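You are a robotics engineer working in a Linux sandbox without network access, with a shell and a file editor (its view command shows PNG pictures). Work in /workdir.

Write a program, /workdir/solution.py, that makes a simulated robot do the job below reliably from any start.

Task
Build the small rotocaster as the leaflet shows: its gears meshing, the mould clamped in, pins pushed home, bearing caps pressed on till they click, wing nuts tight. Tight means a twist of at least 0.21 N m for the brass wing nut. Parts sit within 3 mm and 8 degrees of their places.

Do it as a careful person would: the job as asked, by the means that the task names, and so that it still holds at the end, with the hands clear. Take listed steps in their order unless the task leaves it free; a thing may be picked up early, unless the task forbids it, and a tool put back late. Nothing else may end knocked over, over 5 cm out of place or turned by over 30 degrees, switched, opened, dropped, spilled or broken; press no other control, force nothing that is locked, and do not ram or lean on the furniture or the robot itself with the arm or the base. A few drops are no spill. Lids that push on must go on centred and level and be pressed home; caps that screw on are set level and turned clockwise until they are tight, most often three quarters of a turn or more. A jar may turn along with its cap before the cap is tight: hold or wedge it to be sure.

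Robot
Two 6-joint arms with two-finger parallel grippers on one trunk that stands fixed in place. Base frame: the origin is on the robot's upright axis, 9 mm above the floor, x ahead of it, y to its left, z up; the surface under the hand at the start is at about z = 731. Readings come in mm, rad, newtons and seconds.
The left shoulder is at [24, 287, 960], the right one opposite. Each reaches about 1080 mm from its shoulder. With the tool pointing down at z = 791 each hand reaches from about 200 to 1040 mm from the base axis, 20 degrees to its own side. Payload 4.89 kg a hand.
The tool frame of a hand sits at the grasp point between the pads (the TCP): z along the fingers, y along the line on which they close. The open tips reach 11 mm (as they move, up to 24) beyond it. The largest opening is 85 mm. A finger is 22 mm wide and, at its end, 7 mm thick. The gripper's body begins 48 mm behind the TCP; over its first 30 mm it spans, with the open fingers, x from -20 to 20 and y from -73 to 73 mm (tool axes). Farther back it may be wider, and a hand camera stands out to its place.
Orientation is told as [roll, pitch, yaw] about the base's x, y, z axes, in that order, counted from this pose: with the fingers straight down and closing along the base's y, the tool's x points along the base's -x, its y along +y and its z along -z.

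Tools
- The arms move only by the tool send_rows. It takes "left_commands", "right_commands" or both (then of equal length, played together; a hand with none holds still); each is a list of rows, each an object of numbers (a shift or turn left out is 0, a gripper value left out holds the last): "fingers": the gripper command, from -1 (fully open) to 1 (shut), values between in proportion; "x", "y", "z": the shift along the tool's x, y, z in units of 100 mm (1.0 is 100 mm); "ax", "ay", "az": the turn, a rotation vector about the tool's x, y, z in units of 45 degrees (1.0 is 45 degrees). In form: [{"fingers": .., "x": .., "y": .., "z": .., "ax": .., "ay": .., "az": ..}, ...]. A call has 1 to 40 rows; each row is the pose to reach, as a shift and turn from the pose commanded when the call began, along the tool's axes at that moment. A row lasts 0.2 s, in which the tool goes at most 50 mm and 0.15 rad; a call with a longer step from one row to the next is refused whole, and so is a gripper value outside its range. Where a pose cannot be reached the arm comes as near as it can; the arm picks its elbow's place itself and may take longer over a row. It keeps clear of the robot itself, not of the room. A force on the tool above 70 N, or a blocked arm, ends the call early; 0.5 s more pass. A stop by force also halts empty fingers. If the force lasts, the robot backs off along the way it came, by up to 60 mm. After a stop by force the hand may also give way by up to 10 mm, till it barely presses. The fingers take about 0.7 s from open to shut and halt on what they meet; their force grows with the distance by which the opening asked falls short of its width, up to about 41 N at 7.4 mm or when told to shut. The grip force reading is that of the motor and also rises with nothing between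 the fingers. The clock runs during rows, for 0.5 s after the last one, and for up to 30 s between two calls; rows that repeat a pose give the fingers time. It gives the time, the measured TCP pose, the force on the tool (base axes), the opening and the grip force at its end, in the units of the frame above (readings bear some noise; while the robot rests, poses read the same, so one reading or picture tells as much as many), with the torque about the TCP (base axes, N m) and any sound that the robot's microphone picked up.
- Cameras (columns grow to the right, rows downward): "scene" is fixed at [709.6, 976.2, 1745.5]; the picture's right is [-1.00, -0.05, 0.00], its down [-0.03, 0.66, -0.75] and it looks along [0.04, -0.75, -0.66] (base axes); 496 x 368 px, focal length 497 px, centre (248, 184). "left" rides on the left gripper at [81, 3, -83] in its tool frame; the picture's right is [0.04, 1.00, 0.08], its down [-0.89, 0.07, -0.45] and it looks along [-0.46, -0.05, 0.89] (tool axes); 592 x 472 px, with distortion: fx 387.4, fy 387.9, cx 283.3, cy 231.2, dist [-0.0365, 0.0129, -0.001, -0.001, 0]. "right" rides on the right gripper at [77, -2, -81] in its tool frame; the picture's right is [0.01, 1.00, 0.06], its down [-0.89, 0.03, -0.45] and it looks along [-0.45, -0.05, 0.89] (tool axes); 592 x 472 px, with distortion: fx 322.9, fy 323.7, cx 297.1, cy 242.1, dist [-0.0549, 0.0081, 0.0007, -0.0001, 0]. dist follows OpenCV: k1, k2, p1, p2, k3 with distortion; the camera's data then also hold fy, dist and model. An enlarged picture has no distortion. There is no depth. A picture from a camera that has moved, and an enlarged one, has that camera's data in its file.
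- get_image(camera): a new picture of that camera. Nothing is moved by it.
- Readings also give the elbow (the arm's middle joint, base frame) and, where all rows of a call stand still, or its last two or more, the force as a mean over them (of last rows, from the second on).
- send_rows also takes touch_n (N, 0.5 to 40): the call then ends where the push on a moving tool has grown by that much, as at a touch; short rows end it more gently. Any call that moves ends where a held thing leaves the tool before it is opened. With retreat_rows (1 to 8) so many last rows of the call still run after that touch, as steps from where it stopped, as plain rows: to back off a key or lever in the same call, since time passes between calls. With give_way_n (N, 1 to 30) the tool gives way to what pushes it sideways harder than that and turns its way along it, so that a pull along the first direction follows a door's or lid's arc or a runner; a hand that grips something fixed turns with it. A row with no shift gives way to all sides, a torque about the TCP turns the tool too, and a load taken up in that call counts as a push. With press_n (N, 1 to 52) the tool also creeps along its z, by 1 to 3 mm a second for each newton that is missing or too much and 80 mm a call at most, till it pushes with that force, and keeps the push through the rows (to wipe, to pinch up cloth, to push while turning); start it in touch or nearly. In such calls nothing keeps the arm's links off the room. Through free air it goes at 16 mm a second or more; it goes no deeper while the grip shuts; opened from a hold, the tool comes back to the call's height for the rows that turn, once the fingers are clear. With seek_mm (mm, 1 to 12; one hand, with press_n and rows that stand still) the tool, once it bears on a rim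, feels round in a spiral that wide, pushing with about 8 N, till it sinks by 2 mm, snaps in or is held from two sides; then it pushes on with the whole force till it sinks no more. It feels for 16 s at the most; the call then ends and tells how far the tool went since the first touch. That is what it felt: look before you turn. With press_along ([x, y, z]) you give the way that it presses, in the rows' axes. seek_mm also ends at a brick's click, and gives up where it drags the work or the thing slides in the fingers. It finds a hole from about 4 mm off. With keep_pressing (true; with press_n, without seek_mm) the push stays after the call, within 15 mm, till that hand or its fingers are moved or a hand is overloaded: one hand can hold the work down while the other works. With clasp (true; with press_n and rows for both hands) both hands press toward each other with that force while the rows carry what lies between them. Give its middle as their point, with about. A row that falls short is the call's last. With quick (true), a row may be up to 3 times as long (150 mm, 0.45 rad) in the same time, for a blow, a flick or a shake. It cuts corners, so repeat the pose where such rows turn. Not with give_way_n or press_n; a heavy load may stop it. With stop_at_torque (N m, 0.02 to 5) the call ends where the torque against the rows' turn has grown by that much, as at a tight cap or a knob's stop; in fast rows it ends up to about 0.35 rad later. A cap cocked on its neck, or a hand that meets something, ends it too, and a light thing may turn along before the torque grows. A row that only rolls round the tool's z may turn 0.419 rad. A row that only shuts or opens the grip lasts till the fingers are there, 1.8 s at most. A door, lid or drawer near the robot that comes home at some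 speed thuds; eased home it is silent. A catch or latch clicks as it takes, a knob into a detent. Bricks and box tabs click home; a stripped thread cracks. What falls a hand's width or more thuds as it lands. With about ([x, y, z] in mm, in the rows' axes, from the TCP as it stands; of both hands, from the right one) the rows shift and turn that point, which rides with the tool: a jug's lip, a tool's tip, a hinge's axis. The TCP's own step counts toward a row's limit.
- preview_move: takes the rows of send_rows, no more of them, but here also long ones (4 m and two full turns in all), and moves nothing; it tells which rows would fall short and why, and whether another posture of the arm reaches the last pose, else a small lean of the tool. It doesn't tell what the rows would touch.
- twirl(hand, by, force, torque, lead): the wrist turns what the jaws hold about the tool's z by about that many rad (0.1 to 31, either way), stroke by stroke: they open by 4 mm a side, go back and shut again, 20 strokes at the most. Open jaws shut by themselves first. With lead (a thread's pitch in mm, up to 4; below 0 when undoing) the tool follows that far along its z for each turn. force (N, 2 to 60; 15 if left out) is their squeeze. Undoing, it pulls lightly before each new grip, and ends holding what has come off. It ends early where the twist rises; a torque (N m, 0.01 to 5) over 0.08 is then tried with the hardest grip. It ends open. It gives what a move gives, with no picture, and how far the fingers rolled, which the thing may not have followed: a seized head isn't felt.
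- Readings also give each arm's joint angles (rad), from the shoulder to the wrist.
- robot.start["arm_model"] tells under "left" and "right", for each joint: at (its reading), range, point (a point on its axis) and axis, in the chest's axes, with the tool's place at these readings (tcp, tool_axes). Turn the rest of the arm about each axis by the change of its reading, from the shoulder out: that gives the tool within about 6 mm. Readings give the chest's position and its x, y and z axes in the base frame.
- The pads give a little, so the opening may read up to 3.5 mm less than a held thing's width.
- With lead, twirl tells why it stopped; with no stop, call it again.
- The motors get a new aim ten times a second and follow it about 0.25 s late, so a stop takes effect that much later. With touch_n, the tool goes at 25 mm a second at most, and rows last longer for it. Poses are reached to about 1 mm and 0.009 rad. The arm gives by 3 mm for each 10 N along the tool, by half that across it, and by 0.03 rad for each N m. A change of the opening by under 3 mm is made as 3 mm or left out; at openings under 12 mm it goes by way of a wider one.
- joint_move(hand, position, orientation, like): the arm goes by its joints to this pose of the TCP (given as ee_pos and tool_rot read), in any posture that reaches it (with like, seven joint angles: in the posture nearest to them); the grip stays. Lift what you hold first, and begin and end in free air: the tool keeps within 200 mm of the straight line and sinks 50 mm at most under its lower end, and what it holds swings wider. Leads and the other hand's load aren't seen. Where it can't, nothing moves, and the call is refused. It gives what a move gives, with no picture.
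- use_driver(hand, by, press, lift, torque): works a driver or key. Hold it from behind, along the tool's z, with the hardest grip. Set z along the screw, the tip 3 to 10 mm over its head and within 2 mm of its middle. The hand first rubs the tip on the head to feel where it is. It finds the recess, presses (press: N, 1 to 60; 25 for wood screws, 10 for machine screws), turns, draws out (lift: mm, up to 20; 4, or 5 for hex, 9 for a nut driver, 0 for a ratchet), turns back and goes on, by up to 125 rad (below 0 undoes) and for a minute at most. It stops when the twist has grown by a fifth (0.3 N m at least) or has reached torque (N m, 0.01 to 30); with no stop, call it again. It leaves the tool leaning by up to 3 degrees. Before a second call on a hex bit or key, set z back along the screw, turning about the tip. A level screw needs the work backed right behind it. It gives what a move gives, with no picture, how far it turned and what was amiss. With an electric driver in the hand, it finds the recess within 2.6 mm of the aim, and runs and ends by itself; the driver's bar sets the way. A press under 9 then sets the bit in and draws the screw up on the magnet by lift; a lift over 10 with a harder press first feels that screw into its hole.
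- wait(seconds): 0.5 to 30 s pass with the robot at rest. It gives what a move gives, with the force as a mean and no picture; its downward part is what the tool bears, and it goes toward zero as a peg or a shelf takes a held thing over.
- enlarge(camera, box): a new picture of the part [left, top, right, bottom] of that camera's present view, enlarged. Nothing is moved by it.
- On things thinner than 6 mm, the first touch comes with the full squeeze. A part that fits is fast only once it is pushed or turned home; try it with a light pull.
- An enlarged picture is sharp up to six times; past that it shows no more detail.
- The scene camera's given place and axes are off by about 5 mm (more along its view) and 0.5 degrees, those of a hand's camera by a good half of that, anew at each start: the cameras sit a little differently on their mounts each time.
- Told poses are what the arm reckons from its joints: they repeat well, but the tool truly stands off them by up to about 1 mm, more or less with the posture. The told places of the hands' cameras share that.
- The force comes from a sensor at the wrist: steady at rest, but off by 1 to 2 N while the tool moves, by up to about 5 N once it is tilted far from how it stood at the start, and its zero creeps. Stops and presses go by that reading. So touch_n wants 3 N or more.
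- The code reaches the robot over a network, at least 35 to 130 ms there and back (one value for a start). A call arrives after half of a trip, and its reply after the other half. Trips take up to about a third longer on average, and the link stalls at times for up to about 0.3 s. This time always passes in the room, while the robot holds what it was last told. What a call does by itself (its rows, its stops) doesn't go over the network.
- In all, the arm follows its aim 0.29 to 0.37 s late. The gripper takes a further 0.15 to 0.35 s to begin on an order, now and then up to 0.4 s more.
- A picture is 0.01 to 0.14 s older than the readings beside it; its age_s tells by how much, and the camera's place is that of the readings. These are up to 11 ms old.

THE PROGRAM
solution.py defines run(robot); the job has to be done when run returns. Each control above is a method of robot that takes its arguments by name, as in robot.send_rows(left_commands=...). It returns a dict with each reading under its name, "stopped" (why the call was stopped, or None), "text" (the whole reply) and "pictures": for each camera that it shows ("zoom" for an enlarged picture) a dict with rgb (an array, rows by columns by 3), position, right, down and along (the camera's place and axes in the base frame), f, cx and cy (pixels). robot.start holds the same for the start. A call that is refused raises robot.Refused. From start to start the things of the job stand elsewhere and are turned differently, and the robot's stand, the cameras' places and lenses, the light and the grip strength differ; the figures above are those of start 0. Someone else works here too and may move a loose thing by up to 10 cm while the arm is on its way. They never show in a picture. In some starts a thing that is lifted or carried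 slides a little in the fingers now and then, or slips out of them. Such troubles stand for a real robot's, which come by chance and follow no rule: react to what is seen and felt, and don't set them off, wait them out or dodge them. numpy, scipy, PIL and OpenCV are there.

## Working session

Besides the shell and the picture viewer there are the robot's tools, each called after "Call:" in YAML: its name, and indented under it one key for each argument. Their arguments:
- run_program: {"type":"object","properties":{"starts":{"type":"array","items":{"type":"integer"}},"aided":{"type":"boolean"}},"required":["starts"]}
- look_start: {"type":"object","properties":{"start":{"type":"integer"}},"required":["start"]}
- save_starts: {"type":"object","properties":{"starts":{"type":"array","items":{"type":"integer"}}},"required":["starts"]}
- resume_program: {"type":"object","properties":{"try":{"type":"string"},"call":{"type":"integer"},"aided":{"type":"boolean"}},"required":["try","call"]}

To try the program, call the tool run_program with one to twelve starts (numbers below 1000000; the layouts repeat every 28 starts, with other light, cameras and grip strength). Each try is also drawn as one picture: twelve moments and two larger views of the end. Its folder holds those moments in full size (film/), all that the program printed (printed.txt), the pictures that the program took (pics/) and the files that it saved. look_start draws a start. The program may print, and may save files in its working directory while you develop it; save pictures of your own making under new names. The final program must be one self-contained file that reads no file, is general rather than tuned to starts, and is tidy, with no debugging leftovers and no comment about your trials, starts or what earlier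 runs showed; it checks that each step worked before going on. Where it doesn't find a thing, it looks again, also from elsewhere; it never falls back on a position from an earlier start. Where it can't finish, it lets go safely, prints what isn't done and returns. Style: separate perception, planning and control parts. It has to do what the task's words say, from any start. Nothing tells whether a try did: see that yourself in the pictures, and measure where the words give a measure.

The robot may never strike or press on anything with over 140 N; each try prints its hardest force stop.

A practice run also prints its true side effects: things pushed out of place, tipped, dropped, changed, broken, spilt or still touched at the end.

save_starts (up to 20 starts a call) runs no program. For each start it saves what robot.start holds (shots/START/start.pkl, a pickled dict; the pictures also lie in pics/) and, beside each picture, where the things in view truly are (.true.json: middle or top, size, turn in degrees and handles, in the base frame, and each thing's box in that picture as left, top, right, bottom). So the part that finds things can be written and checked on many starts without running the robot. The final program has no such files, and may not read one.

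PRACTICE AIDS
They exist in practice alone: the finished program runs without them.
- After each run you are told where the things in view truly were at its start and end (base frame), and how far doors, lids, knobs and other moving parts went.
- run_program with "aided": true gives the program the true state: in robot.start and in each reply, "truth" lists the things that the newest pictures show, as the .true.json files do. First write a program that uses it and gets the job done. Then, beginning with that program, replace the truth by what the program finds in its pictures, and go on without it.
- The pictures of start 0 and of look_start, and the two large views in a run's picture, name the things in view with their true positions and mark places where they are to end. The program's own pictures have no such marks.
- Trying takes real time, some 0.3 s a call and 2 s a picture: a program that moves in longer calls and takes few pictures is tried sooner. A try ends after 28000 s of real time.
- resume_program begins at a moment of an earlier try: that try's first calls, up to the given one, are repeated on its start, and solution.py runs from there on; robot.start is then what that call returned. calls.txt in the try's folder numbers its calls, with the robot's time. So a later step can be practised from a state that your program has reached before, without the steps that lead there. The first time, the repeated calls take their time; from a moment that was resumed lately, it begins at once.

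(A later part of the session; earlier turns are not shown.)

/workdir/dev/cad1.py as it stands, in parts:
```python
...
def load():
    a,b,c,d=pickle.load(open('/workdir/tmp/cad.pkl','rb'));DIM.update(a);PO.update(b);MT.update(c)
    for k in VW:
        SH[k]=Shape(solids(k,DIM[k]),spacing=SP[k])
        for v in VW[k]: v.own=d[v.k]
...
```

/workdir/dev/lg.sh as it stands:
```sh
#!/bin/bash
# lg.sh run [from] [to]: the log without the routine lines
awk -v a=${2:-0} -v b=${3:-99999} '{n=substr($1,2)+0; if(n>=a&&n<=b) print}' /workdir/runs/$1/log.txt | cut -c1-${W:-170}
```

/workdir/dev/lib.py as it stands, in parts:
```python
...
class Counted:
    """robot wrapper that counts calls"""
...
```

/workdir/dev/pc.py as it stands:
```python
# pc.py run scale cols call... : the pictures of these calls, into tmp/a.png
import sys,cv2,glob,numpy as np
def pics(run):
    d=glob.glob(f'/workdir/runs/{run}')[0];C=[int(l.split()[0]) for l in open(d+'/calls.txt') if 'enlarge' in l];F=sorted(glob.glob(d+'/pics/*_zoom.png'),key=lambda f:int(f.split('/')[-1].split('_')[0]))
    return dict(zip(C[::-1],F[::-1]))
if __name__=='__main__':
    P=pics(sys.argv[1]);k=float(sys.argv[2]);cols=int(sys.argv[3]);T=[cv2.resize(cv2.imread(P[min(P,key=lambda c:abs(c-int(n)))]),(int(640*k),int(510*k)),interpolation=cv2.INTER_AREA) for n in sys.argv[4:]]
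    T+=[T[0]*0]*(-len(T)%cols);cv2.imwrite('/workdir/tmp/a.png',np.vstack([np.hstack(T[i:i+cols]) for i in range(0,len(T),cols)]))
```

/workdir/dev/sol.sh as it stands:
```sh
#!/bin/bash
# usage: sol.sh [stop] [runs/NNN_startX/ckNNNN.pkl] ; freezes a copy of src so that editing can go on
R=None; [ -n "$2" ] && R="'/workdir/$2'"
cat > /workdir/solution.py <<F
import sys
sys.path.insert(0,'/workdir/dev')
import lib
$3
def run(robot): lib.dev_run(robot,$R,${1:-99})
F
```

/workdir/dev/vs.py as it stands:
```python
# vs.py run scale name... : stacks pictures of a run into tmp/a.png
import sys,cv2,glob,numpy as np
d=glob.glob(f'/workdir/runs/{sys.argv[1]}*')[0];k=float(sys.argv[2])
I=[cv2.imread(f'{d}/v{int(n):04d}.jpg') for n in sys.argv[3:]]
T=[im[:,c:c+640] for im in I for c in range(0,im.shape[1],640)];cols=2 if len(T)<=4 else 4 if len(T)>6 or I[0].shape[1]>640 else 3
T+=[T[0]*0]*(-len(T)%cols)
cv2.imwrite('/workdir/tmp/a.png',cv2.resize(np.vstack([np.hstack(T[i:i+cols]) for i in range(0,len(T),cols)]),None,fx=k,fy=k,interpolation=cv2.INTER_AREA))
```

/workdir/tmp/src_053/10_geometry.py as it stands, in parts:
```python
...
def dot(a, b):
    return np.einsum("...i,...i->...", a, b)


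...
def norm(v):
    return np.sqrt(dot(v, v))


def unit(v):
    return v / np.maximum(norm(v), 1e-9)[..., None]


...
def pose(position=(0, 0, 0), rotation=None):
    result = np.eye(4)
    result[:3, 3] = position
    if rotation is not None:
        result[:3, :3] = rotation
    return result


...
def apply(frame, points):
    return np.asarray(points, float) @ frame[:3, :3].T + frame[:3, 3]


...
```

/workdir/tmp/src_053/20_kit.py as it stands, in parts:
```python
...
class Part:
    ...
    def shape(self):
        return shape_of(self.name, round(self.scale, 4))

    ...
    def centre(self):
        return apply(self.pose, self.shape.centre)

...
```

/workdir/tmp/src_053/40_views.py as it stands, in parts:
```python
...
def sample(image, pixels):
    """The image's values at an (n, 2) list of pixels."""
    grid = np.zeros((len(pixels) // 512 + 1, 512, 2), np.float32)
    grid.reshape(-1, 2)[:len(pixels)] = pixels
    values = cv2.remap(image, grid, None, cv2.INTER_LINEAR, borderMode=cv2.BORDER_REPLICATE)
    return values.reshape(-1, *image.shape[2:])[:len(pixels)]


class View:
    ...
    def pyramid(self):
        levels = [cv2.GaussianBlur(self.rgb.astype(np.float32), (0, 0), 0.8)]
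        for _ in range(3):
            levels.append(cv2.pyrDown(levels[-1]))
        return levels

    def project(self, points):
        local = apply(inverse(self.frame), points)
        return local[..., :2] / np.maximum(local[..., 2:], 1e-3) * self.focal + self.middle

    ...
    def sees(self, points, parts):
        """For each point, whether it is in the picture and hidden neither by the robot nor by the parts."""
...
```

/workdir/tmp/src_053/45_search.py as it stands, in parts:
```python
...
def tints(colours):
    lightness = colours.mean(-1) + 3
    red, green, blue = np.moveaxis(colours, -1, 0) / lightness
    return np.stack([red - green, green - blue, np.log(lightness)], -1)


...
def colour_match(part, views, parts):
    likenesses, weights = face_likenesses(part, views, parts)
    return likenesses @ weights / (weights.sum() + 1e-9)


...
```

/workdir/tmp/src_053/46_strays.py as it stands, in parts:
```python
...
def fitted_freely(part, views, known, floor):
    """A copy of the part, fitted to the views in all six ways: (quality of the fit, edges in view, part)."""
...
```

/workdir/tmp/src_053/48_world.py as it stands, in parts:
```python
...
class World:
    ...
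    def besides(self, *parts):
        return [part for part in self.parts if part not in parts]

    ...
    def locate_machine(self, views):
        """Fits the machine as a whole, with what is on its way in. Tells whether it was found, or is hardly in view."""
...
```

```bash
cd /workdir; cp tmp/solution_053.py solution.py; R=$(ls runs | tail -1); echo $R; W=170 dev/lg.sh $R | grep -v "review\|machine"
```

```text
056_start209
[695] == built 16 t 0 real 1032
[697] INJECT turn 90
[702] seek right joints allow a turn about the tool's z of: [2.443, -3.491]
[702] touching [-3.99  0.7   9.32]
[707] grip wing nut left 14.31 1.77 1.5 0.28
[713] touched [-4.12  0.76  9.99]
[717] measure 82 w88 o85 i91 s89 m79 c89
[717] seated wing nut [0.05 0.02 0.74] [ 0.4   0.07 82.43]
[717] SETBACK a wing nut didn't get tight
[717] == built 16 t 1348 real 1101
[719] INJECT turn 50
[724] seek left joints allow a turn about the tool's z of: [2.967, -2.967]
[724] touching [-1.26 -0.06  8.16]
[726] SETBACK the wing nut has shifted
[726] == built 16 t 1370 real 1122
[728] INJECT miss 0
[733] seek right joints allow a turn about the tool's z of: [2.443, -3.491]
[733] touching [-3.31  0.33  8.78]
[739] SETBACK the fingers didn't close properly on the wing nut
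[739] == built 15 t 1401 real 1170 wing nut
[748] spot wing nut 0.45 1.69 [671.57 -57.37 877.41]
[754] stray wing nut 0.42 1.54 [672.45 -56.93 127.43] [ 0.07 -0.99 -0.08] False
[761] spot wing nut 0.5 1.38 [675.08 -54.01 877.55]
[768] stray wing nut 0.35 1.67 [675.   -54.47 127.11] [ 0.23  0.8  -0.55] False
[775] spot wing nut 0.77 0.34 [1113.44  252.78  803.02]
[781] stray wing nut 0.0 1.86 [1113.85  253.16   54.39] [ 0.05 -0.74  0.67] True
[788] spot wing nut 0.6 0.56 [673.88 -58.92 879.85]
[794] stray wing nut 0.32 1.57 [674.09 -59.42 133.12] [0.42 0.91 0.03] False
[801] spot wing nut 0.34 1.23 [809.13 432.99 765.97]
[807] stray wing nut 0.17 1.22 [810.31 433.64  17.63] [-0.33  0.93  0.18] False
[814] spot wing nut 0.71 0.37 [ 968.27 -479.15  935.03]
[820] stray wing nut 0.0 1.86 [ 965.27 -477.93  186.57] [0.18 0.32 0.93] True
[827] spot wing nut 0.32 1.08 [1158.07  280.42  777.02]
[833] stray wing nut 0.11 1.68 [1156.61  281.72   31.25] [-0.92 -0.38 -0.04] True
[840] spot wing nut 0.26 0.36 [ 820.57 -262.32  901.36]
[847] spot wing nut 0.67 0.48 [791.09 238.26 920.28]
[853] stray wing nut 0.01 1.82 [790.83 237.45 171.97] [-0.33 -0.85 -0.4 ] True
[861] spot wing nut 0.79 0.17 [1067.47 -758.49  848.07]
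[867] stray wing nut 0.02 1.6 [1069.11 -759.79   97.35] [ 0.83 -0.2   0.53] False
[874] spot wing nut 0.25 1.8 [810.36 433.28 769.26]
[874] SETBACK the wing nut wasn't found
[874] == built 15 t 1776 real 1505 wing nut
[883] spot wing nut 0.54 1.36 [672.96 -55.7  875.97]
[889] stray wing nut 0.38 1.33 [672.83 -54.5  124.77] [ 0.22 -0.94 -0.25] False
[894] no route left 18.0 18.0 [ 583.28 -175.83 1006.74]
[896] spot wing nut 0.44 1.2 [671.8 -52.8 877.2]
[903] stray wing nut 0.34 1.41 [671.29 -52.44 124.93] [ 0.11  0.96 -0.25] False
[910] spot wing nut 0.26 1.83 [1089.58  -12.48  800.14]
[917] spot wing nut 0.48 0.84 [674.25 -66.05 877.87]
[923] stray wing nut 0.26 1.54 [674.1  -66.81 127.84] [-0.77 -0.57 -0.29] False
[930] spot wing nut 0.55 0.33 [680.55  -0.14 897.26]
[937] stray wing nut 0.05 1.47 [681.22  -0.07 154.69] [ 0.89  0.27 -0.37] True
[943] spot wing nut 0.2 1.64 [1066.45 -121.59  769.2 ]
[950] spot wing nut 0.5 1.61 [1165.42  290.24  768.71]
[956] stray wing nut 0.13 1.73 [1166.33  291.58   16.77] [-0.62 -0.76 -0.21] False
[963] spot wing nut 0.74 0.41 [ 949.25 -620.32  913.98]
[969] stray wing nut 0.01 1.86 [ 949.7  -620.39  166.56] [-1.   -0.01 -0.02] True
[976] spot wing nut 0.21 1.68 [808.12 432.64 767.15]
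[983] spot wing nut 0.06 0.16 [ 726.72 -475.79  950.87]
[990] gone wing nut 0.13 0.51
[990] spot wing nut 0.54 1.0 [1173.87  289.74  753.32]
[996] stray wing nut 0.23 1.58 [1174.43  289.41    5.31] [ 1.  0. -0.] False
[996] SETBACK the wing nut wasn't found
[996] == built 14 t 2103 real 1785 wing nut wing nut
[1005] spot wing nut 0.48 1.46 [673.87 -57.37 876.85]
[1011] stray wing nut 0.34 1.54 [673.45 -56.92 128.4 ] [-0.12 -0.99  0.02] False
[1017] spot wing nut 0.48 1.37 [671.45 -61.6  873.58]
[1023] stray wing nut 0.36 1.46 [670.84 -60.29 123.63] [-0.2  -0.3  -0.93] False
[1030] spot wing nut 0.6 0.35 [949.91 233.63 828.79]
[1036] stray wing nut 0.01 1.83 [950.37 234.93  81.81] [-0.98 -0.18  0.01] True
[1042] spot wing nut 0.73 0.6 [1156.46  263.    778.88]
[1048] stray wing nut 0.03 1.6 [1154.87  263.48   30.86] [0.47 0.69 0.55] True
[1055] spot wing nut 0.47 1.58 [672.44 -59.11 876.66]
[1061] stray wing nut 0.35 1.28 [673.85 -57.37 125.81] [ 0.15 -0.11  0.98] False
[1068] spot wing nut 0.39 0.63 [810.16 433.59 761.29]
[1074] stray wing nut 0.37 0.57 [810.21 434.25  11.93] [0.2  0.94 0.28] False
[1081] spot wing nut 0.38 1.46 [721.43 -63.09 926.66]
[1087] stray wing nut 0.46 1.87 [721.36 -63.35 177.77] [-0.   -0.01  1.  ] True
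[1087] == built 14 t 2314 real 1973 wing nut
[1095] spot wing nut 0.47 1.61 [678.51 -61.18 881.76]
[1101] stray wing nut 0.32 1.28 [678.66 -61.66 130.2 ] [ 0.91 -0.41  0.01] False
[1107] spot wing nut 0.47 1.32 [672.43 -58.06 874.61]
[1113] stray wing nut 0.37 0.96 [673.71 -57.26 125.05] [-0.17 -0.37  0.92] False
[1113] SETBACK there is no way to get the wing nut to its seat
[1113] == built 14 t 2375 real 2032 wing nut
[1122] spot wing nut 0.55 0.46 [900.04 143.59 873.34]
[1129] stray wing nut 0.0 2.1 [900.75 144.43 123.51] [-0.2   0.16  0.97] True
[1136] spot wing nut 0.45 1.63 [672.81 -58.74 876.55]
[1142] stray wing nut 0.32 1.56 [672.76 -59.03 129.95] [ 0.22  0.97 -0.07] False
[1142] SETBACK there is no way to get the wing nut to its seat
[1142] == built 14 t 2453 real 2096 wing nut
[1150] spot wing nut 0.59 1.28 [674.18 -55.73 876.53]
[1156] stray wing nut 0.39 1.65 [673.36 -54.28 127.17] [ 0.2   0.92 -0.34] False
[1162] spot wing nut 0.52 1.41 [674.51 -55.27 877.34]
[1168] stray wing nut 0.38 1.81 [673.72 -54.54 127.25] [-0.12 -0.73 -0.67] False
[1168] SETBACK there is no way to get the wing nut to its seat
[1168] == built 14 t 2508 real 2149 wing nut
[1176] spot wing nut 0.72 0.39 [1064.5   144.77  849.27]
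[1183] stray wing nut 0.02 2.0 [1063.46  144.38  100.6 ] [-0.58  0.79 -0.19] True
[1190] spot wing nut 0.45 1.64 [673.19 -57.14 877.39]
[1196] stray wing nut 0.39 1.71 [673.64 -57.77 128.69] [-0.08 -0.99 -0.09] False
[1196] SETBACK there is no way to get the wing nut to its seat
[1196] == built 14 t 2586 real 2208 wing nut
[1204] spot wing nut 0.5 1.44 [673.71 -55.55 876.95]
[1210] stray wing nut 0.32 1.76 [673.43 -54.93 128.8 ] [-0.03 -0.92 -0.38] False
[1213] SHORT left_ee_pos: [470.0, 558.9, 1080.3] left_tool_rot: [0.004, 0.002, 0.002] left_joint angles: [-0.639, -0.182, 0.0, 1.895, 1.716, 1.574, -0.637] right_ee_pos: 
[1213] SETBACK the right arm was stopped on its way: out of reach
[1213] == built 14 t 2622 real 2239 wing nut
[1222] spot wing nut 0.53 1.57 [673.43 -54.23 877.9 ]
[1228] stray wing nut 0.4 1.88 [673.91 -54.8  129.48] [ 0.15 -0.89 -0.44] False
[1234] spot wing nut 0.54 1.48 [673.18 -55.67 875.16]
[1240] stray wing nut 0.35 1.67 [671.9  -54.31 127.22] [-0.14 -0.97 -0.17] False
[1240] SETBACK there is no way to get the wing nut to its seat
```

```bash
cd /workdir; cmp solution.py tmp/solution_053.py && echo final-in-place; sed -n '/^def fitted_freely/,$p' src/46_*.py; grep -n "def fitted_freely" src/*.py; grep -n "LEAST_QUALITY =" src/*.py; sed -n '/^def quality_of/,/^def /p;/^def colour_match/,/^def /p' src/4*.py; ls runs/056_start209 | grep -c . ; ls runs/056_start209 | grep "^d" | tr '\n' ' '; cat dev/rv.py; cd dev; python3 vs.py 056_start209 0.55 748 990 1081 1087
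```

```text
final-in-place
def fitted_freely(part, views, known, floor):
    """A copy of the part, fitted to the views in all six ways: (quality of the fit, edges in view, part)."""
    part = part.at(part.pose)
    guess = Guess([part], (8, 8, 8, 0.2, 0.2, 0.2))
    fit([guess], views, known, np.geomspace(np.clip(part.shape.radius / 12, 3, 10), 1.2, 9), floor)
    part = plug_checked(part, views, known)
    return guess.agreement * colour_match(part, views, known), guess.sought / len(part.shape.edges), part


def best_free_fit(part, frames, views, known, floor):
    """The best fit from among the poses, and from all quarter turns of the best: (quality, edges in view, part)."""
    for _ in range(2):
        best = max((fitted_freely(part.at(frame), views, known, floor) for frame in frames),
                   key=lambda entry: entry[0] * entry[1] ** 0.25)
        frames = varied(part.shape, [best[2].pose], CUBE_TURNS)[0]
    return best
src/46_strays.py:129:def fitted_freely(part, views, known, floor):
src/45_search.py:15:LEAST_QUALITY = 0.35
def colour_match(part, views, parts):
    likenesses, weights = face_likenesses(part, views, parts)
    return likenesses @ weights / (weights.sum() + 1e-9)


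def colour_evidence(part, views, parts, only=None):
135
d0717.pkl d0748.pkl d0761.pkl d0775.pkl d0788.pkl d0801.pkl d0814.pkl d0827.pkl d0840.pkl d0847.pkl d0861.pkl d0874.pkl d0883.pkl d0896.pkl d0910.pkl d0917.pkl d0930.pkl d0943.pkl d0950.pkl d0963.pkl d0976.pkl d0983.pkl d0990.pkl d1005.pkl d1017.pkl d1030.pkl d1042.pkl d1055.pkl d1068.pkl d1081.pkl d1095.pkl d1107.pkl d1122.pkl d1136.pkl d1150.pkl d1162.pkl d1176.pkl d1190.pkl d1204.pkl d1222.pkl d1234.pkl import lib
from sv import *
from pc import pics
def ck(run,n): 
    F=sorted(glob.glob(f'/workdir/runs/{run}/ck*.pkl'));j=pickle.load(open([f for f in F if int(f[-8:-4])<=n][-1],"rb"))[0];return upgrade(j)
def views_of(run,calls,job):
    V=[];P=pics(run)
    for n in calls:
        f=P[n];j=json.load(open(f[:-3]+'json'));j['rgb']=cv2.imread(f)[...,::-1].copy()
        arm=max(job.arms,key=lambda a:a.model.side*j['position'][1]) if 'camera' not in j else [a for a in job.arms if a.hand in str(j['camera'])][0];tool=camera_frame(j)@inverse(arm.mount)
        V.append(View(j,arm.camera,arm.body(tool,60)))
    return V
def show(V,parts,k=.5): cv2.imwrite('/workdir/tmp/a.png',np.hstack([cv2.resize(overlay(v,parts),(int(640*k),int(510*k)),interpolation=cv2.INTER_AREA) for v in V]))
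def survey_of(run):
    job=pickle.load(open(sorted(glob.glob(f'/workdir/runs/{run}/ck*.pkl'))[1],'rb'))[0];calls=sorted(pics(run))[:22];V=[];W=[]
    for a in job.arms: a.camera=Camera()
    for k,n in enumerate(calls):
        f=pics(run)[n];j=json.load(open(f[:-3]+'json'));j['rgb']=cv2.imread(f)[...,::-1].copy();V.append((j,job.arms[k%2]))
    for k in range(0,22,2):
        B=Boxes.join([a.body(camera_frame(j)@inverse(a.mount),85) for j,a in V[k:k+2]])
        W+=[View(j,a.camera,B) for j,a in V[k:k+2]]
    return job,W
def runs(*pre): return [os.path.basename(r) for p in pre for r in sorted(glob.glob(f'/workdir/runs/{p}*'))]
def plan_view(w,extra=(),k=.6):
    g=w.table.grid;im=cv2.cvtColor(cv2.resize(np.uint8(80*(w.table.room>0)+40*(w.table.room>25)),None,fx=g.cell*k,fy=g.cell*k,interpolation=0),cv2.COLOR_GRAY2BGR)
    def draw(B,c):
        for C in B.corners: cv2.polylines(im,[cv2.convexHull(np.int32(((C[:,:2]-g.low)*k)[:,::-1].copy()))],True,c,1)
    for p in w.parts: draw(p.boxes,(0,255,255))
    for B in extra: draw(B,(255,0,255))
    return im[::-1,::-1]
class _R: pass
def job_of(run):
    """the job after the survey of a run of the final file (needs save_starts)"""
    f=f'/workdir/tmp/job_{run}.pkl'
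    if os.path.exists(f): return pickle.load(open(f,'rb'))
    r=_R();r.start=pickle.load(open(f'/workdir/shots/{run.split("start")[1]}/start.pkl','rb'));job=Job(r);job.rig.robot=None;P=pics(run);V=[];W=[]
    for k,n in enumerate(sorted(P)[:22]):
        j=json.load(open(P[n][:-3]+'json'));j['rgb']=cv2.imread(P[n])[...,::-1].copy();V.append((j,job.arms[k%2]))
    for k in range(0,22,2):
        B=Boxes.join([a.body(camera_frame(j)@inverse(a.mount),85) for j,a in V[k:k+2]]);W+=[View(j,a.camera,B) for j,a in V[k:k+2]]
    job.world=World([a.camera for a in job.arms],W);pickle.dump(job,open(f,'wb'));return job
```

View /workdir/tmp/a.png

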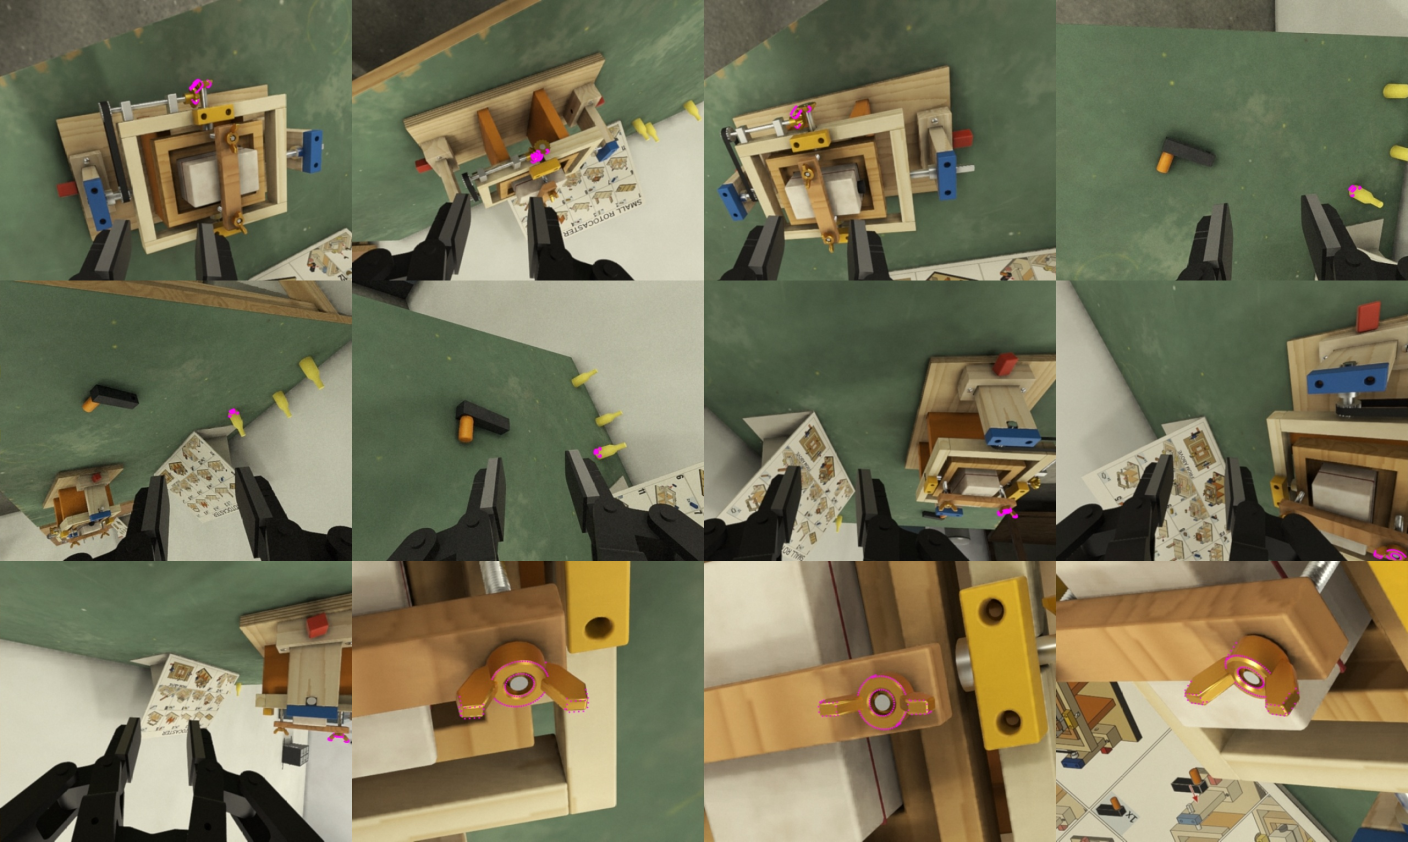

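```bash
cd /workdir; dev/sol.sh -1; cat solution.py
```

```text
import sys
sys.path.insert(0,'/workdir/dev')
import lib

def run(robot): lib.dev_run(robot,None,-1)
```

Call:
resume_program:
  try: "055_start209"
  call: 1

```text
start 209: the program ran to its end; ended at 3 s after 0 calls; force stops 0; side effects: none; picture: runs/057_start209/film.png
truly, at the start (base frame, mm): caster base middle [869.0, -34.0, 774.0], turned -95.0 degrees; caster upright middle [979.0, -493.0, 808.0], turned 10.0 degrees; locking pin middle [648.0, 123.0, 757.0], turned -87.0 degrees; loading rest middle [749.0, -443.0, 800.0], turned -16.0 degrees; caster upright middle [918.0, -264.0, 808.0], turned 154.0 degrees; locking pin middle [705.0, 120.0, 757.0], turned 20.0 degrees; loading rest middle [843.0, -421.0, 800.0], turned 11.0 degrees; outer frame middle [794.0, 283.0, 765.0], turned -7.0 degrees; inner frame middle [632.0, -339.0, 782.0], turned -11.0 degrees; trial mould middle [1092.0, -329.0, 770.0], turned 10.0 degrees; clamp bar middle [628.0, -113.0, 755.0], turned -57.0 degrees; caster crank middle [840.0, 426.0, 759.0], turned 19.0 degrees; long bearing cap middle [722.0, -137.0, 756.0], turned -107.0 degrees; long bearing cap middle [666.0, 41.0, 756.0], turned 21.0 degrees; short bearing cap middle [732.0, -75.0, 756.0], turned 143.0 degrees; short bearing cap middle [739.0, 0.0, 756.0], turned 95.0 degrees
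truly, at the end (base frame, mm): caster base middle [869.0, -34.0, 774.0], turned -95.0 degrees; caster upright middle [979.0, -493.0, 808.0], turned 10.0 degrees; locking pin middle [648.0, 123.0, 757.0], turned -87.0 degrees; loading rest middle [749.0, -443.0, 800.0], turned -16.0 degrees; caster upright middle [918.0, -264.0, 808.0], turned 154.0 degrees; locking pin middle [705.0, 120.0, 757.0], turned 20.0 degrees; loading rest middle [843.0, -421.0, 800.0], turned 11.0 degrees; outer frame middle [794.0, 283.0, 765.0], turned -7.0 degrees; inner frame middle [632.0, -339.0, 782.0], turned -11.0 degrees; trial mould middle [1092.0, -329.0, 770.0], turned 10.0 degrees; clamp bar middle [628.0, -113.0, 755.0], turned -57.0 degrees; caster crank middle [840.0, 426.0, 759.0], turned 19.0 degrees; long bearing cap middle [722.0, -137.0, 756.0], turned -107.0 degrees; long bearing cap middle [666.0, 41.0, 756.0], turned 21.0 degrees; short bearing cap middle [732.0, -75.0, 756.0], turned 143.0 degrees; short bearing cap middle [739.0, 0.0, 756.0], turned 95.0 degrees
CRASH    self.rig = Rig(robot)
               ~~~^^^^^^^
  File "/workdir/src/60_control.py", line 180, in __init__
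    self.arms = [Arm(self, hand) for hand in HANDS]
                 ~~~^^^^^^^^^^^^
  File "/workdir/src/60_control.py", line 26, in __init__
    self.lens = View(rig.robot.start["pictures"][hand], self.camera, None)
                     ~~~~~~~~~~~~~~~~~~~~~~~~~~~^^^^^^
KeyError: 'left'

calls 0 t 0 real 0 setbacks 0
```

```bash
cd /workdir; cp tmp/solution_053.py solution.py; sed -n 1,128p src/46_*.py; grep -n "def face_likenesses" -B2 -A22 src/4*.py | cut -d- -f3-; grep -n "def likeness" -B22 -A16 src/4*.py | cut -d- -f3-
```

```text
# ======================================================================================================================
# Perception: finding what has been moved or has fallen, however it lies
# ======================================================================================================================

DIRECTIONS = 8
MATERIALS = list(TINTS)
CUBE_TURNS = Rotation.create_group("O").as_matrix()


class Clues:
    """What a view shows that the known things don't explain: patches of colour, and edges of each direction."""

    def __init__(self, view, world, known):
        self.view, self.known = view, known
        self.depth, labels = self._render(world)
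        self.colours = np.float32([self._news(labels, material) for material in MATERIALS])
        self.distances = self._edge_distances(world)
        self.usual_distances = np.array([cv2.blur(image, (31, 31)) for image in self.distances])

    def _render(self, world):
        """For each pixel, the depth and the number of the thing that is known to be there."""
        view, groups = self.view, [self.view.screens, *(part.boxes for part in self.known)]
        boxes, numbers = Boxes.join(groups), np.repeat(2 + np.arange(len(groups)), [len(g.radii) for g in groups])
        pixels = np.stack(np.meshgrid(*(np.arange(1, count, 3) for count in view.size)), -1)
        hits = []
        for rays in np.array_split(view.rays(pixels.reshape(-1, 2)), 60):
            near, far, _, _ = boxes.crossings(view.eye, view.eye + rays, 1.5)
            near = np.where((near < far) & (near > 0), near, np.inf)
            ground = view.eye + rays * (world.floor - view.eye[2]) / np.minimum(rays[:, 2:], -0.01)
            labels = np.where(near.min(1) < np.inf, numbers[near.argmin(1)], world.table.room_at(ground[:, None]) > 0)
            hits.append(np.c_[near.min(1), labels])
        hits = np.float32(np.concatenate(hits)).reshape(pixels.shape)
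        depth, labels = cv2.split(cv2.resize(hits, view.size.tolist(), interpolation=cv2.INTER_NEAREST_EXACT))
        return np.pad(depth[1:-1, 1:-1], 1), labels.astype(int)

    def _news(self, labels, material):
        """How much each pixel speaks for a new thing of the material; little where a known thing looks alike."""
        image = likeness_image(self.view, material)
        usual = np.bincount(labels.ravel(), image.ravel() > 0.4) / (np.bincount(labels.ravel()) + 1)
        return np.minimum(2.5 * image - 0.8, np.maximum(1 - 1.5 * usual, 0.15)[labels])

    def _edge_distances(self, world):
        """For each direction and pixel, how far the nearest unexplained edge is."""
        view = self.view
        edges = cv2.Canny(np.uint8(view.pyramid[0]), 18, 40, L2gradient=True)
        for part in self.known:
            points, tangents = visible_edges(view, part, self.known, world.floor - 10)
            ends = np.stack([points + side * 0.6 * part.shape.spacing * tangents for side in SIDES], 1)
            cv2.polylines(edges, list(np.int32(view.project(apply(part.pose, ends)).round())), False, 0, 3)
        across, down = (cv2.Sobel(view.pyramid[0], -1, *order) for order in ((1, 0), (0, 1)))
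        doubled = np.arctan2(-2 * dot(across, down), dot(down, down) - dot(across, across))
        others = [(edges == 0) | (np.cos(doubled - 2 * np.pi * k / DIRECTIONS) < 0.75) for k in range(DIRECTIONS)]
        return np.array([cv2.distanceTransform(np.uint8(mask), cv2.DIST_L2, 3).clip(0, 99) for mask in others])

    def _cells(self, local):
        """The rows and columns of points (3, ...) in the camera's axes, and whether they are in open view."""
        pixels = local[:2] * (self.view.focal / np.maximum(local[2], 1))
        column, row = (np.clip(pixels[k] + float(self.view.middle[k] + 0.5), 0, int(self.view.size[k]) - 1).astype(int)
                       for k in range(2))
        return row, column, (local[2] > 50) & (local[2] < self.depth[row, column] + 4)

    def promise(self, points, material):
        """How well points could lie on a new thing of the material."""
        row, column, seen = self._cells(apply(inverse(self.view.frame), points).T)
        colour = self.colours[MATERIALS.index(material)].clip(0) * (1 + 3 * (self.distances.min(0) < 3))
        return np.where(seen, colour[row, column], 0.05)

    def support(self, frames, faces, edges, slack):
        """How much the view speaks for a shape at each of many poses, with its edges off by some mm at the most."""
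        frames = np.float32(inverse(self.view.frame) @ frames)
        rows, sight = frames[:, :3].transpose(1, 0, 2), -unit(dot(frames[:, :3, :3].mT, frames[:, None, :3, 3]))

        points, normals, materials = faces
        row, column, seen = self._cells(rows[..., :3] @ points.T + rows[..., 3:])
        by_colour = np.mean(seen * np.maximum(sight @ normals.T, 0) * self.colours[materials, row, column], 1)

        points, first, second = np.split(edges, 3, axis=1)
        local, along = rows[..., :3] @ points.T + rows[..., 3:], rows[..., :3] @ cross(first, second).T
        row, column, seen = self._cells(local)
        seen &= np.maximum(sight @ first.T, sight @ second.T) > 0
        angles = np.arctan2(*(along[k] * local[2] - along[2] * local[k] for k in (1, 0)))
        cell = np.rint(angles * (DIRECTIONS / np.pi)).astype(int) % DIRECTIONS, row, column
        reach = np.minimum(float(slack * self.view.focal) / np.maximum(local[2], 1), self.usual_distances[cell]) + 1.5
        return 4 * by_colour + 2 * np.mean(seen * np.maximum(0.75 - self.distances[cell] / reach, -0.25), 1)


def random_poses(shape, clues, area, floor, count=60000):
    """Poses at which the shape touches promising spots; half of them are level in one way or another."""
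    spots = np.c_[DICE.uniform(*area, (10 ** 6, 2)), floor + 230 * DICE.random(10 ** 6) ** 1.5]
    promise = np.prod([clue.promise(spots, shape.material) for clue in clues], 0) + 1e-12
    frames = np.tile(np.eye(4), (count, 1, 1))
    frames[:, :3, :3] = Rotation.random(count, DICE).as_matrix()
    frames[::2, :3, :3] = turns(DICE.uniform(0, np.pi, (count // 2, 1)) * Z) @ DICE.choice(CUBE_TURNS, count // 2)
    touches = DICE.choice(shape.faces[0][shape.faces[2] == shape.material], (count, 1))
    frames[:, :3, 3] = DICE.choice(spots, count, p=promise / promise.sum()) - dot(frames[:, :3, :3], touches)
    return frames


def varied(shape, frames, rotations, shifts=0):
    """Each of the shape's poses (n), turned about its middle and shifted in several ways (m or n, m): (n, m, 4, 4)."""
    middle, changes = shape.faces[0].mean(0), np.tile(np.eye(4), (*rotations.shape[:-2], 1, 1))
    changes[..., :3, :3], changes[..., :3, 3] = rotations, middle - rotations @ middle + shifts
    return np.array(frames)[:, None] @ changes


def likely_poses(shape, frames, clues, floor, freedom=1):
    """The poses that the clues speak for most, the best first: the best of those given, bettered by random steps."""
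    points, normals, materials = shape.faces
    numbers = np.array([MATERIALS.index(material) for material in materials])

    def support(frames, samples, slack):
        frames[:, 2, 3] = np.maximum(frames[:, 2, 3], floor - (frames[:, 2, :3] @ shape.edges[::5, :3].T).min(1))
        face, edge = (np.linspace(0, len(rows) - 1, samples).astype(int) for rows in (points, shape.edges))
        faces, edges = (np.float32(points[face]), np.float32(normals[face]), numbers[face]), shape.edges[edge, :9]
        return np.concatenate([sum(clue.support(some, faces, np.float32(edges), slack) for clue in clues)
                               for some in np.array_split(frames, len(frames) // 1000 + 1)])

    frames = frames.reshape(-1, 4, 4)
    scores = support(frames, 32, shape.radius / 6)
    for count, spread in zip(np.geomspace(400, 24, 14).astype(int), np.geomspace(0.25, 0.025, 14)):
        steps = DICE.normal(0, spread, (count, 30, 6)) * np.linspace(0, 1, 30)[:, None] * freedom
        frames = frames[np.argsort(-scores)[:count]]
        trials = varied(shape, frames, turns(steps[..., 3:]), shape.radius * steps[..., :3] / 2)
        scores = support(trials.reshape(-1, 4, 4), 80, shape.radius * spread / 1.5).reshape(count, -1)
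        frames, scores = trials[np.arange(count), scores.argmax(1)], scores.max(1)
    return frames[np.argsort(-scores)]




src/45_search.py:55:def face_likenesses(part, views, parts, only=None):
    """For each material of the part that is in view, how well its faces show it, and a weight."""
    points, normals, materials = part.shape.faces
    points, normals = apply(part.pose, points + 0.3 * normals), normals @ part.pose[:3, :3].T
    values = {material: [] for material in set(materials)}
    for view in views:
        seen = (dot(normals, unit(view.eye - points)) > 0.3) & ((materials == only) | (only is None))
        seen[seen] = view.sees(points[seen], {part, *parts})
        colours = sample(view.pyramid[0], view.project(points[seen]))
        for material in set(materials[seen]):
            values[material].extend(likeness(colours[materials[seen] == material], view.camera, material))
    return np.array([(np.mean(group), np.sqrt(len(group))) for group in values.values() if group]).reshape(-1, 2).T


def colour_match(part, views, parts):
    likenesses, weights = face_likenesses(part, views, parts)
    return likenesses @ weights / (weights.sum() + 1e-9)


def colour_evidence(part, views, parts, only=None):
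    likenesses, weights = face_likenesses(part, views, parts, only)
    return (likenesses - 0.35) @ weights

LEVEL_DOUBT = (10, 10, 0.02, 1e-5, 1e-5, 0.3)
LEAST_QUALITY = 0.35
FARTHEST_REACH = 1160.0


def tints(colours):
    lightness = colours.mean(-1) + 3
    red, green, blue = np.moveaxis(colours, -1, 0) / lightness
    return np.stack([red - green, green - blue, np.log(lightness)], -1)


def learn_colours(camera, views):
    """Takes white from the lightest pixels and the table's colour from the greenish ones."""
    colours = np.concatenate([view.pyramid[2].reshape(-1, 3) for view in views if view.camera is camera])
    colours = colours[colours.max(1) < 250]
    white = np.median(colours[colours.min(1) >= np.percentile(colours.min(1), 97)], 0)
    camera.white = white / white.mean()
    seen = tints(colours / camera.white)
    greenness = seen[:, 1] - 3 * seen[:, 0]
    camera.table = np.median(seen[greenness > np.percentile(greenness, 60)], 0)


src/45_search.py:36:def likeness(colours, camera, material):
    """How well colours go with a material, from 0 to 1."""
    seen = tints(colours / camera.white)
    table = (0.7 * camera.table[:2], 1.3 * camera.table[:2], 0.07, -9, 9)
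    start, end, width, darkest, lightest = TINTS.get(material, table)
    offset, line = seen[..., :2] - np.float32(start), np.float32(end) - np.float32(start)
    offset -= np.clip(offset @ line / (line @ line), 0, 1)[..., None] * line
    width = np.maximum(width, 0.28 * norm(seen[..., :2] - offset))
    lightness = seen[..., 2] - camera.table[2]
    misfit = dot(offset, offset) / width ** 2 + ((lightness - np.clip(lightness, darkest, lightest)) / 0.25) ** 2
    return 1 / (1 + misfit ** 2)


src/45_search.py:49:def likeness_image(view, material):
    if material not in view.likenesses:
        view.likenesses[material] = np.uint8(255 * likeness(view.pyramid[0], view.camera, material))
    return view.likenesses[material].astype(np.float32) / 255


def face_likenesses(part, views, parts, only=None):
    """For each material of the part that is in view, how well its faces show it, and a weight."""
    points, normals, materials = part.shape.faces
    points, normals = apply(part.pose, points + 0.3 * normals), normals @ part.pose[:3, :3].T
    values = {material: [] for material in set(materials)}
    for view in views:
        seen = (dot(normals, unit(view.eye - points)) > 0.3) & ((materials == only) | (only is None))
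        seen[seen] = view.sees(points[seen], {part, *parts})
        colours = sample(view.pyramid[0], view.project(points[seen]))
        for material in set(materials[seen]):
            values[material].extend(likeness(colours[materials[seen] == material], view.camera, material))
```

```bash
cd /workdir/dev; sed -n 1,14p ../src/45_*.py; export OMP_NUM_THREADS=1 OPENBLAS_NUM_THREADS=1; cat > t6.py <<'E'
from rv import *
lib.Counted.quiet=True
for n in (748,761,788,883,990,1005,1081,1095):
    w,name,place,views=pickle.load(open(f'/workdir/runs/056_start209/d{n:04d}.pkl','rb'))
    w.locate_machine(views)
    for p in [q for q in w.lost+w.parts if q.name=='wing nut']:
        q,shown,seen=fitted_freely(p,views,w.besides(p),w.floor)
        cm=colour_match(seen,views,w.besides(p))
        P,N,M=seen.shape.faces;P,N=apply(seen.pose,P+.3*N),N@seen.pose[:3,:3].T;T=[]
        for v in views:
            s=dot(N,unit(v.eye-P))>.3;s[s]=v.sees(P[s],{seen,*w.besides(p)})
            if s.any(): T.extend(tints(sample(v.pyramid[0],v.project(P[s]))/v.camera.white)-[0,0,v.camera.table[2]])
        print(n,p in w.lost,p.centre.round(),round(q,2),'shown',round(shown,2),'colour',round(cm,2),'moved',round(norm(seen.corners-p.corners).mean(),1),np.percentile(T,(20,50,80),axis=0).T.round(2).tolist() if T else '')
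E
python3 t6.py; for d in ../runs/*; do n=$(ls $d | grep -c "^d.*pkl"); [ $n -gt 0 ] && echo -n "$(basename $d):$n "; done
```

```text
# ======================================================================================================================
# Perception: colours, finding the parts and mapping the table
# ======================================================================================================================

# Each material's tints lie about a line in (red less green, green less blue): its ends, its least width, and the
# least and most lightness against the table's.
TINTS = {
    "pine": ((0.04, 0.12), (0.14, 0.31), 0.085, -0.7, 9), "beech": ((0.2, 0.26), (0.36, 0.42), 0.125, -1, 9),
    "steel": ((0, -0.02), (0, 0.05), 0.08, -0.5, 9), "white": ((0, 0), (0.02, 0.05), 0.08, -0.3, 9),
    "black": ((-0.04, -0.17), (0, 0.02), 0.09, -9, 0.05), "brass": ((0.14, 0.72), (0.42, 0.85), 0.28, -9, 9),
    "orange": ((0.52, 0.47), (0.76, 1), 0.18, -9, 9), "yellow": ((0.15, 0.57), (0.33, 1), 0.17, -0.7, 9),
    "red": ((0.7, 0), (1.5, 0.03), 0.25, -9, 9), "blue": ((-0.27, -0.35), (-0.42, -0.75), 0.2, -9, 9),
}
LEVEL_DOUBT = (10, 10, 0.02, 1e-5, 1e-5, 0.3)
748 True [721. -63. 925.] 0.2 shown 1.34 colour 0.35 moved 2.0 [[0.25, 0.34, 0.42], [0.33, 0.41, 0.56], [-0.26, 0.09, 0.37]]
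748 False [805. -88. 927.] 0.4 shown 1.24 colour 0.54 moved 0.7 [[0.24, 0.42, 0.63], [0.47, 0.59, 0.65], [-0.35, -0.14, 0.18]]
761 True [721. -63. 925.] 0.22 shown 0.92 colour 0.4 moved 0.8 [[0.33, 0.41, 0.54], [0.35, 0.51, 0.62], [-0.49, -0.16, 0.1]]
761 False [805. -87. 927.] 0.45 shown 0.34 colour 0.62 moved 2.2 [[0.22, 0.32, 0.41], [0.44, 0.57, 0.65], [-0.11, 0.05, 0.25]]
788 True [721. -63. 925.] 0.19 shown 0.57 colour 0.29 moved 3.0 [[0.33, 0.35, 0.4], [0.32, 0.36, 0.57], [-0.31, -0.06, 0.12]]
788 False [805. -88. 927.] 0.3 shown 1.15 colour 0.36 moved 0.8 [[0.16, 0.3, 0.47], [0.26, 0.43, 0.59], [-0.03, 0.28, 0.58]]
883 True [721. -63. 925.] 0.17 shown 1.79 colour 0.28 moved 1.6 [[0.25, 0.32, 0.38], [0.31, 0.36, 0.55], [-0.15, 0.24, 0.46]]
883 False [806. -88. 926.] 0.35 shown 1.57 colour 0.44 moved 0.3 [[0.28, 0.46, 0.64], [0.42, 0.57, 0.64], [-0.19, -0.05, 0.27]]
990 True [721. -63. 925.] 0.0 shown 0.0 colour 0.0 moved 0.0 
990 False [806. -89. 926.] 0.13 shown 0.51 colour 0.15 moved 2.1 [[0.14, 0.21, 0.28], [0.17, 0.28, 0.37], [-0.09, 0.02, 0.22]]
1005 True [806. -89. 926.] 0.33 shown 1.43 colour 0.5 moved 1.8 [[0.27, 0.42, 0.51], [0.39, 0.56, 0.65], [-0.16, 0.04, 0.26]]
1005 True [721. -63. 925.] 0.2 shown 1.67 colour 0.35 moved 1.8 [[0.05, 0.3, 0.47], [0.2, 0.38, 0.61], [-0.16, 0.17, 0.45]]
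1081 True [806. -89. 926.] 0.24 shown 0.88 colour 0.35 moved 2.6 [[0.2, 0.34, 0.43], [0.24, 0.43, 0.58], [-0.11, 0.12, 0.35]]
1081 True [721. -63. 925.] 0.27 shown 1.21 colour 0.39 moved 2.8 [[0.17, 0.33, 0.46], [0.24, 0.48, 0.6], [-0.37, 0.11, 0.31]]
1095 True [806. -89. 926.] 0.25 shown 1.65 colour 0.43 moved 1.4 [[0.3, 0.38, 0.56], [0.33, 0.56, 0.66], [-0.26, -0.05, 0.35]]
1095 True [721. -63. 925.] 0.25 shown 0.8 colour 0.37 moved 1.7 [[0.16, 0.35, 0.48], [0.31, 0.43, 0.62], [-0.28, 0.11, 0.43]]
1095 False [722. -63. 927.] 0.38 shown 1.21 colour 0.46 moved 0.8 [[0.27, 0.45, 0.59], [0.4, 0.56, 0.63], [-0.25, 0.04, 0.29]]
017_start5:38 018_start5:5 019_start5:7 020_start5:12 021_start5:5 022_start1:34 022_start12:55 022_start13:3 022_start20:18 023_start34:58 023_start35:76 023_start38:16 023_start43:17 023_start56:22 024_start45:65 024_start46:195 024_start49:66 024_start52:77 024_start54:76 024_start64:67 025_start58:70 025_start59:35 025_start60:75 025_start65:81 025_start67:69 026_start72:20 026_start75:48 026_start78:84 026_start79:70 026_start81:69 026_start83:65 026_start87:71 026_start98:70 027_start72:13 030_start72:6 033_start108:15 033_start109:64 033_start111:63 033_start112:74 033_start113:70 033_start131:71 033_start133:61 036_start114:64 036_start115:63 036_start116:71 036_start117:65 036_start118:67 036_start119:63 036_start120:32 036_start122:61 037_start120:9 055_start209:67 056_start209:41 
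```

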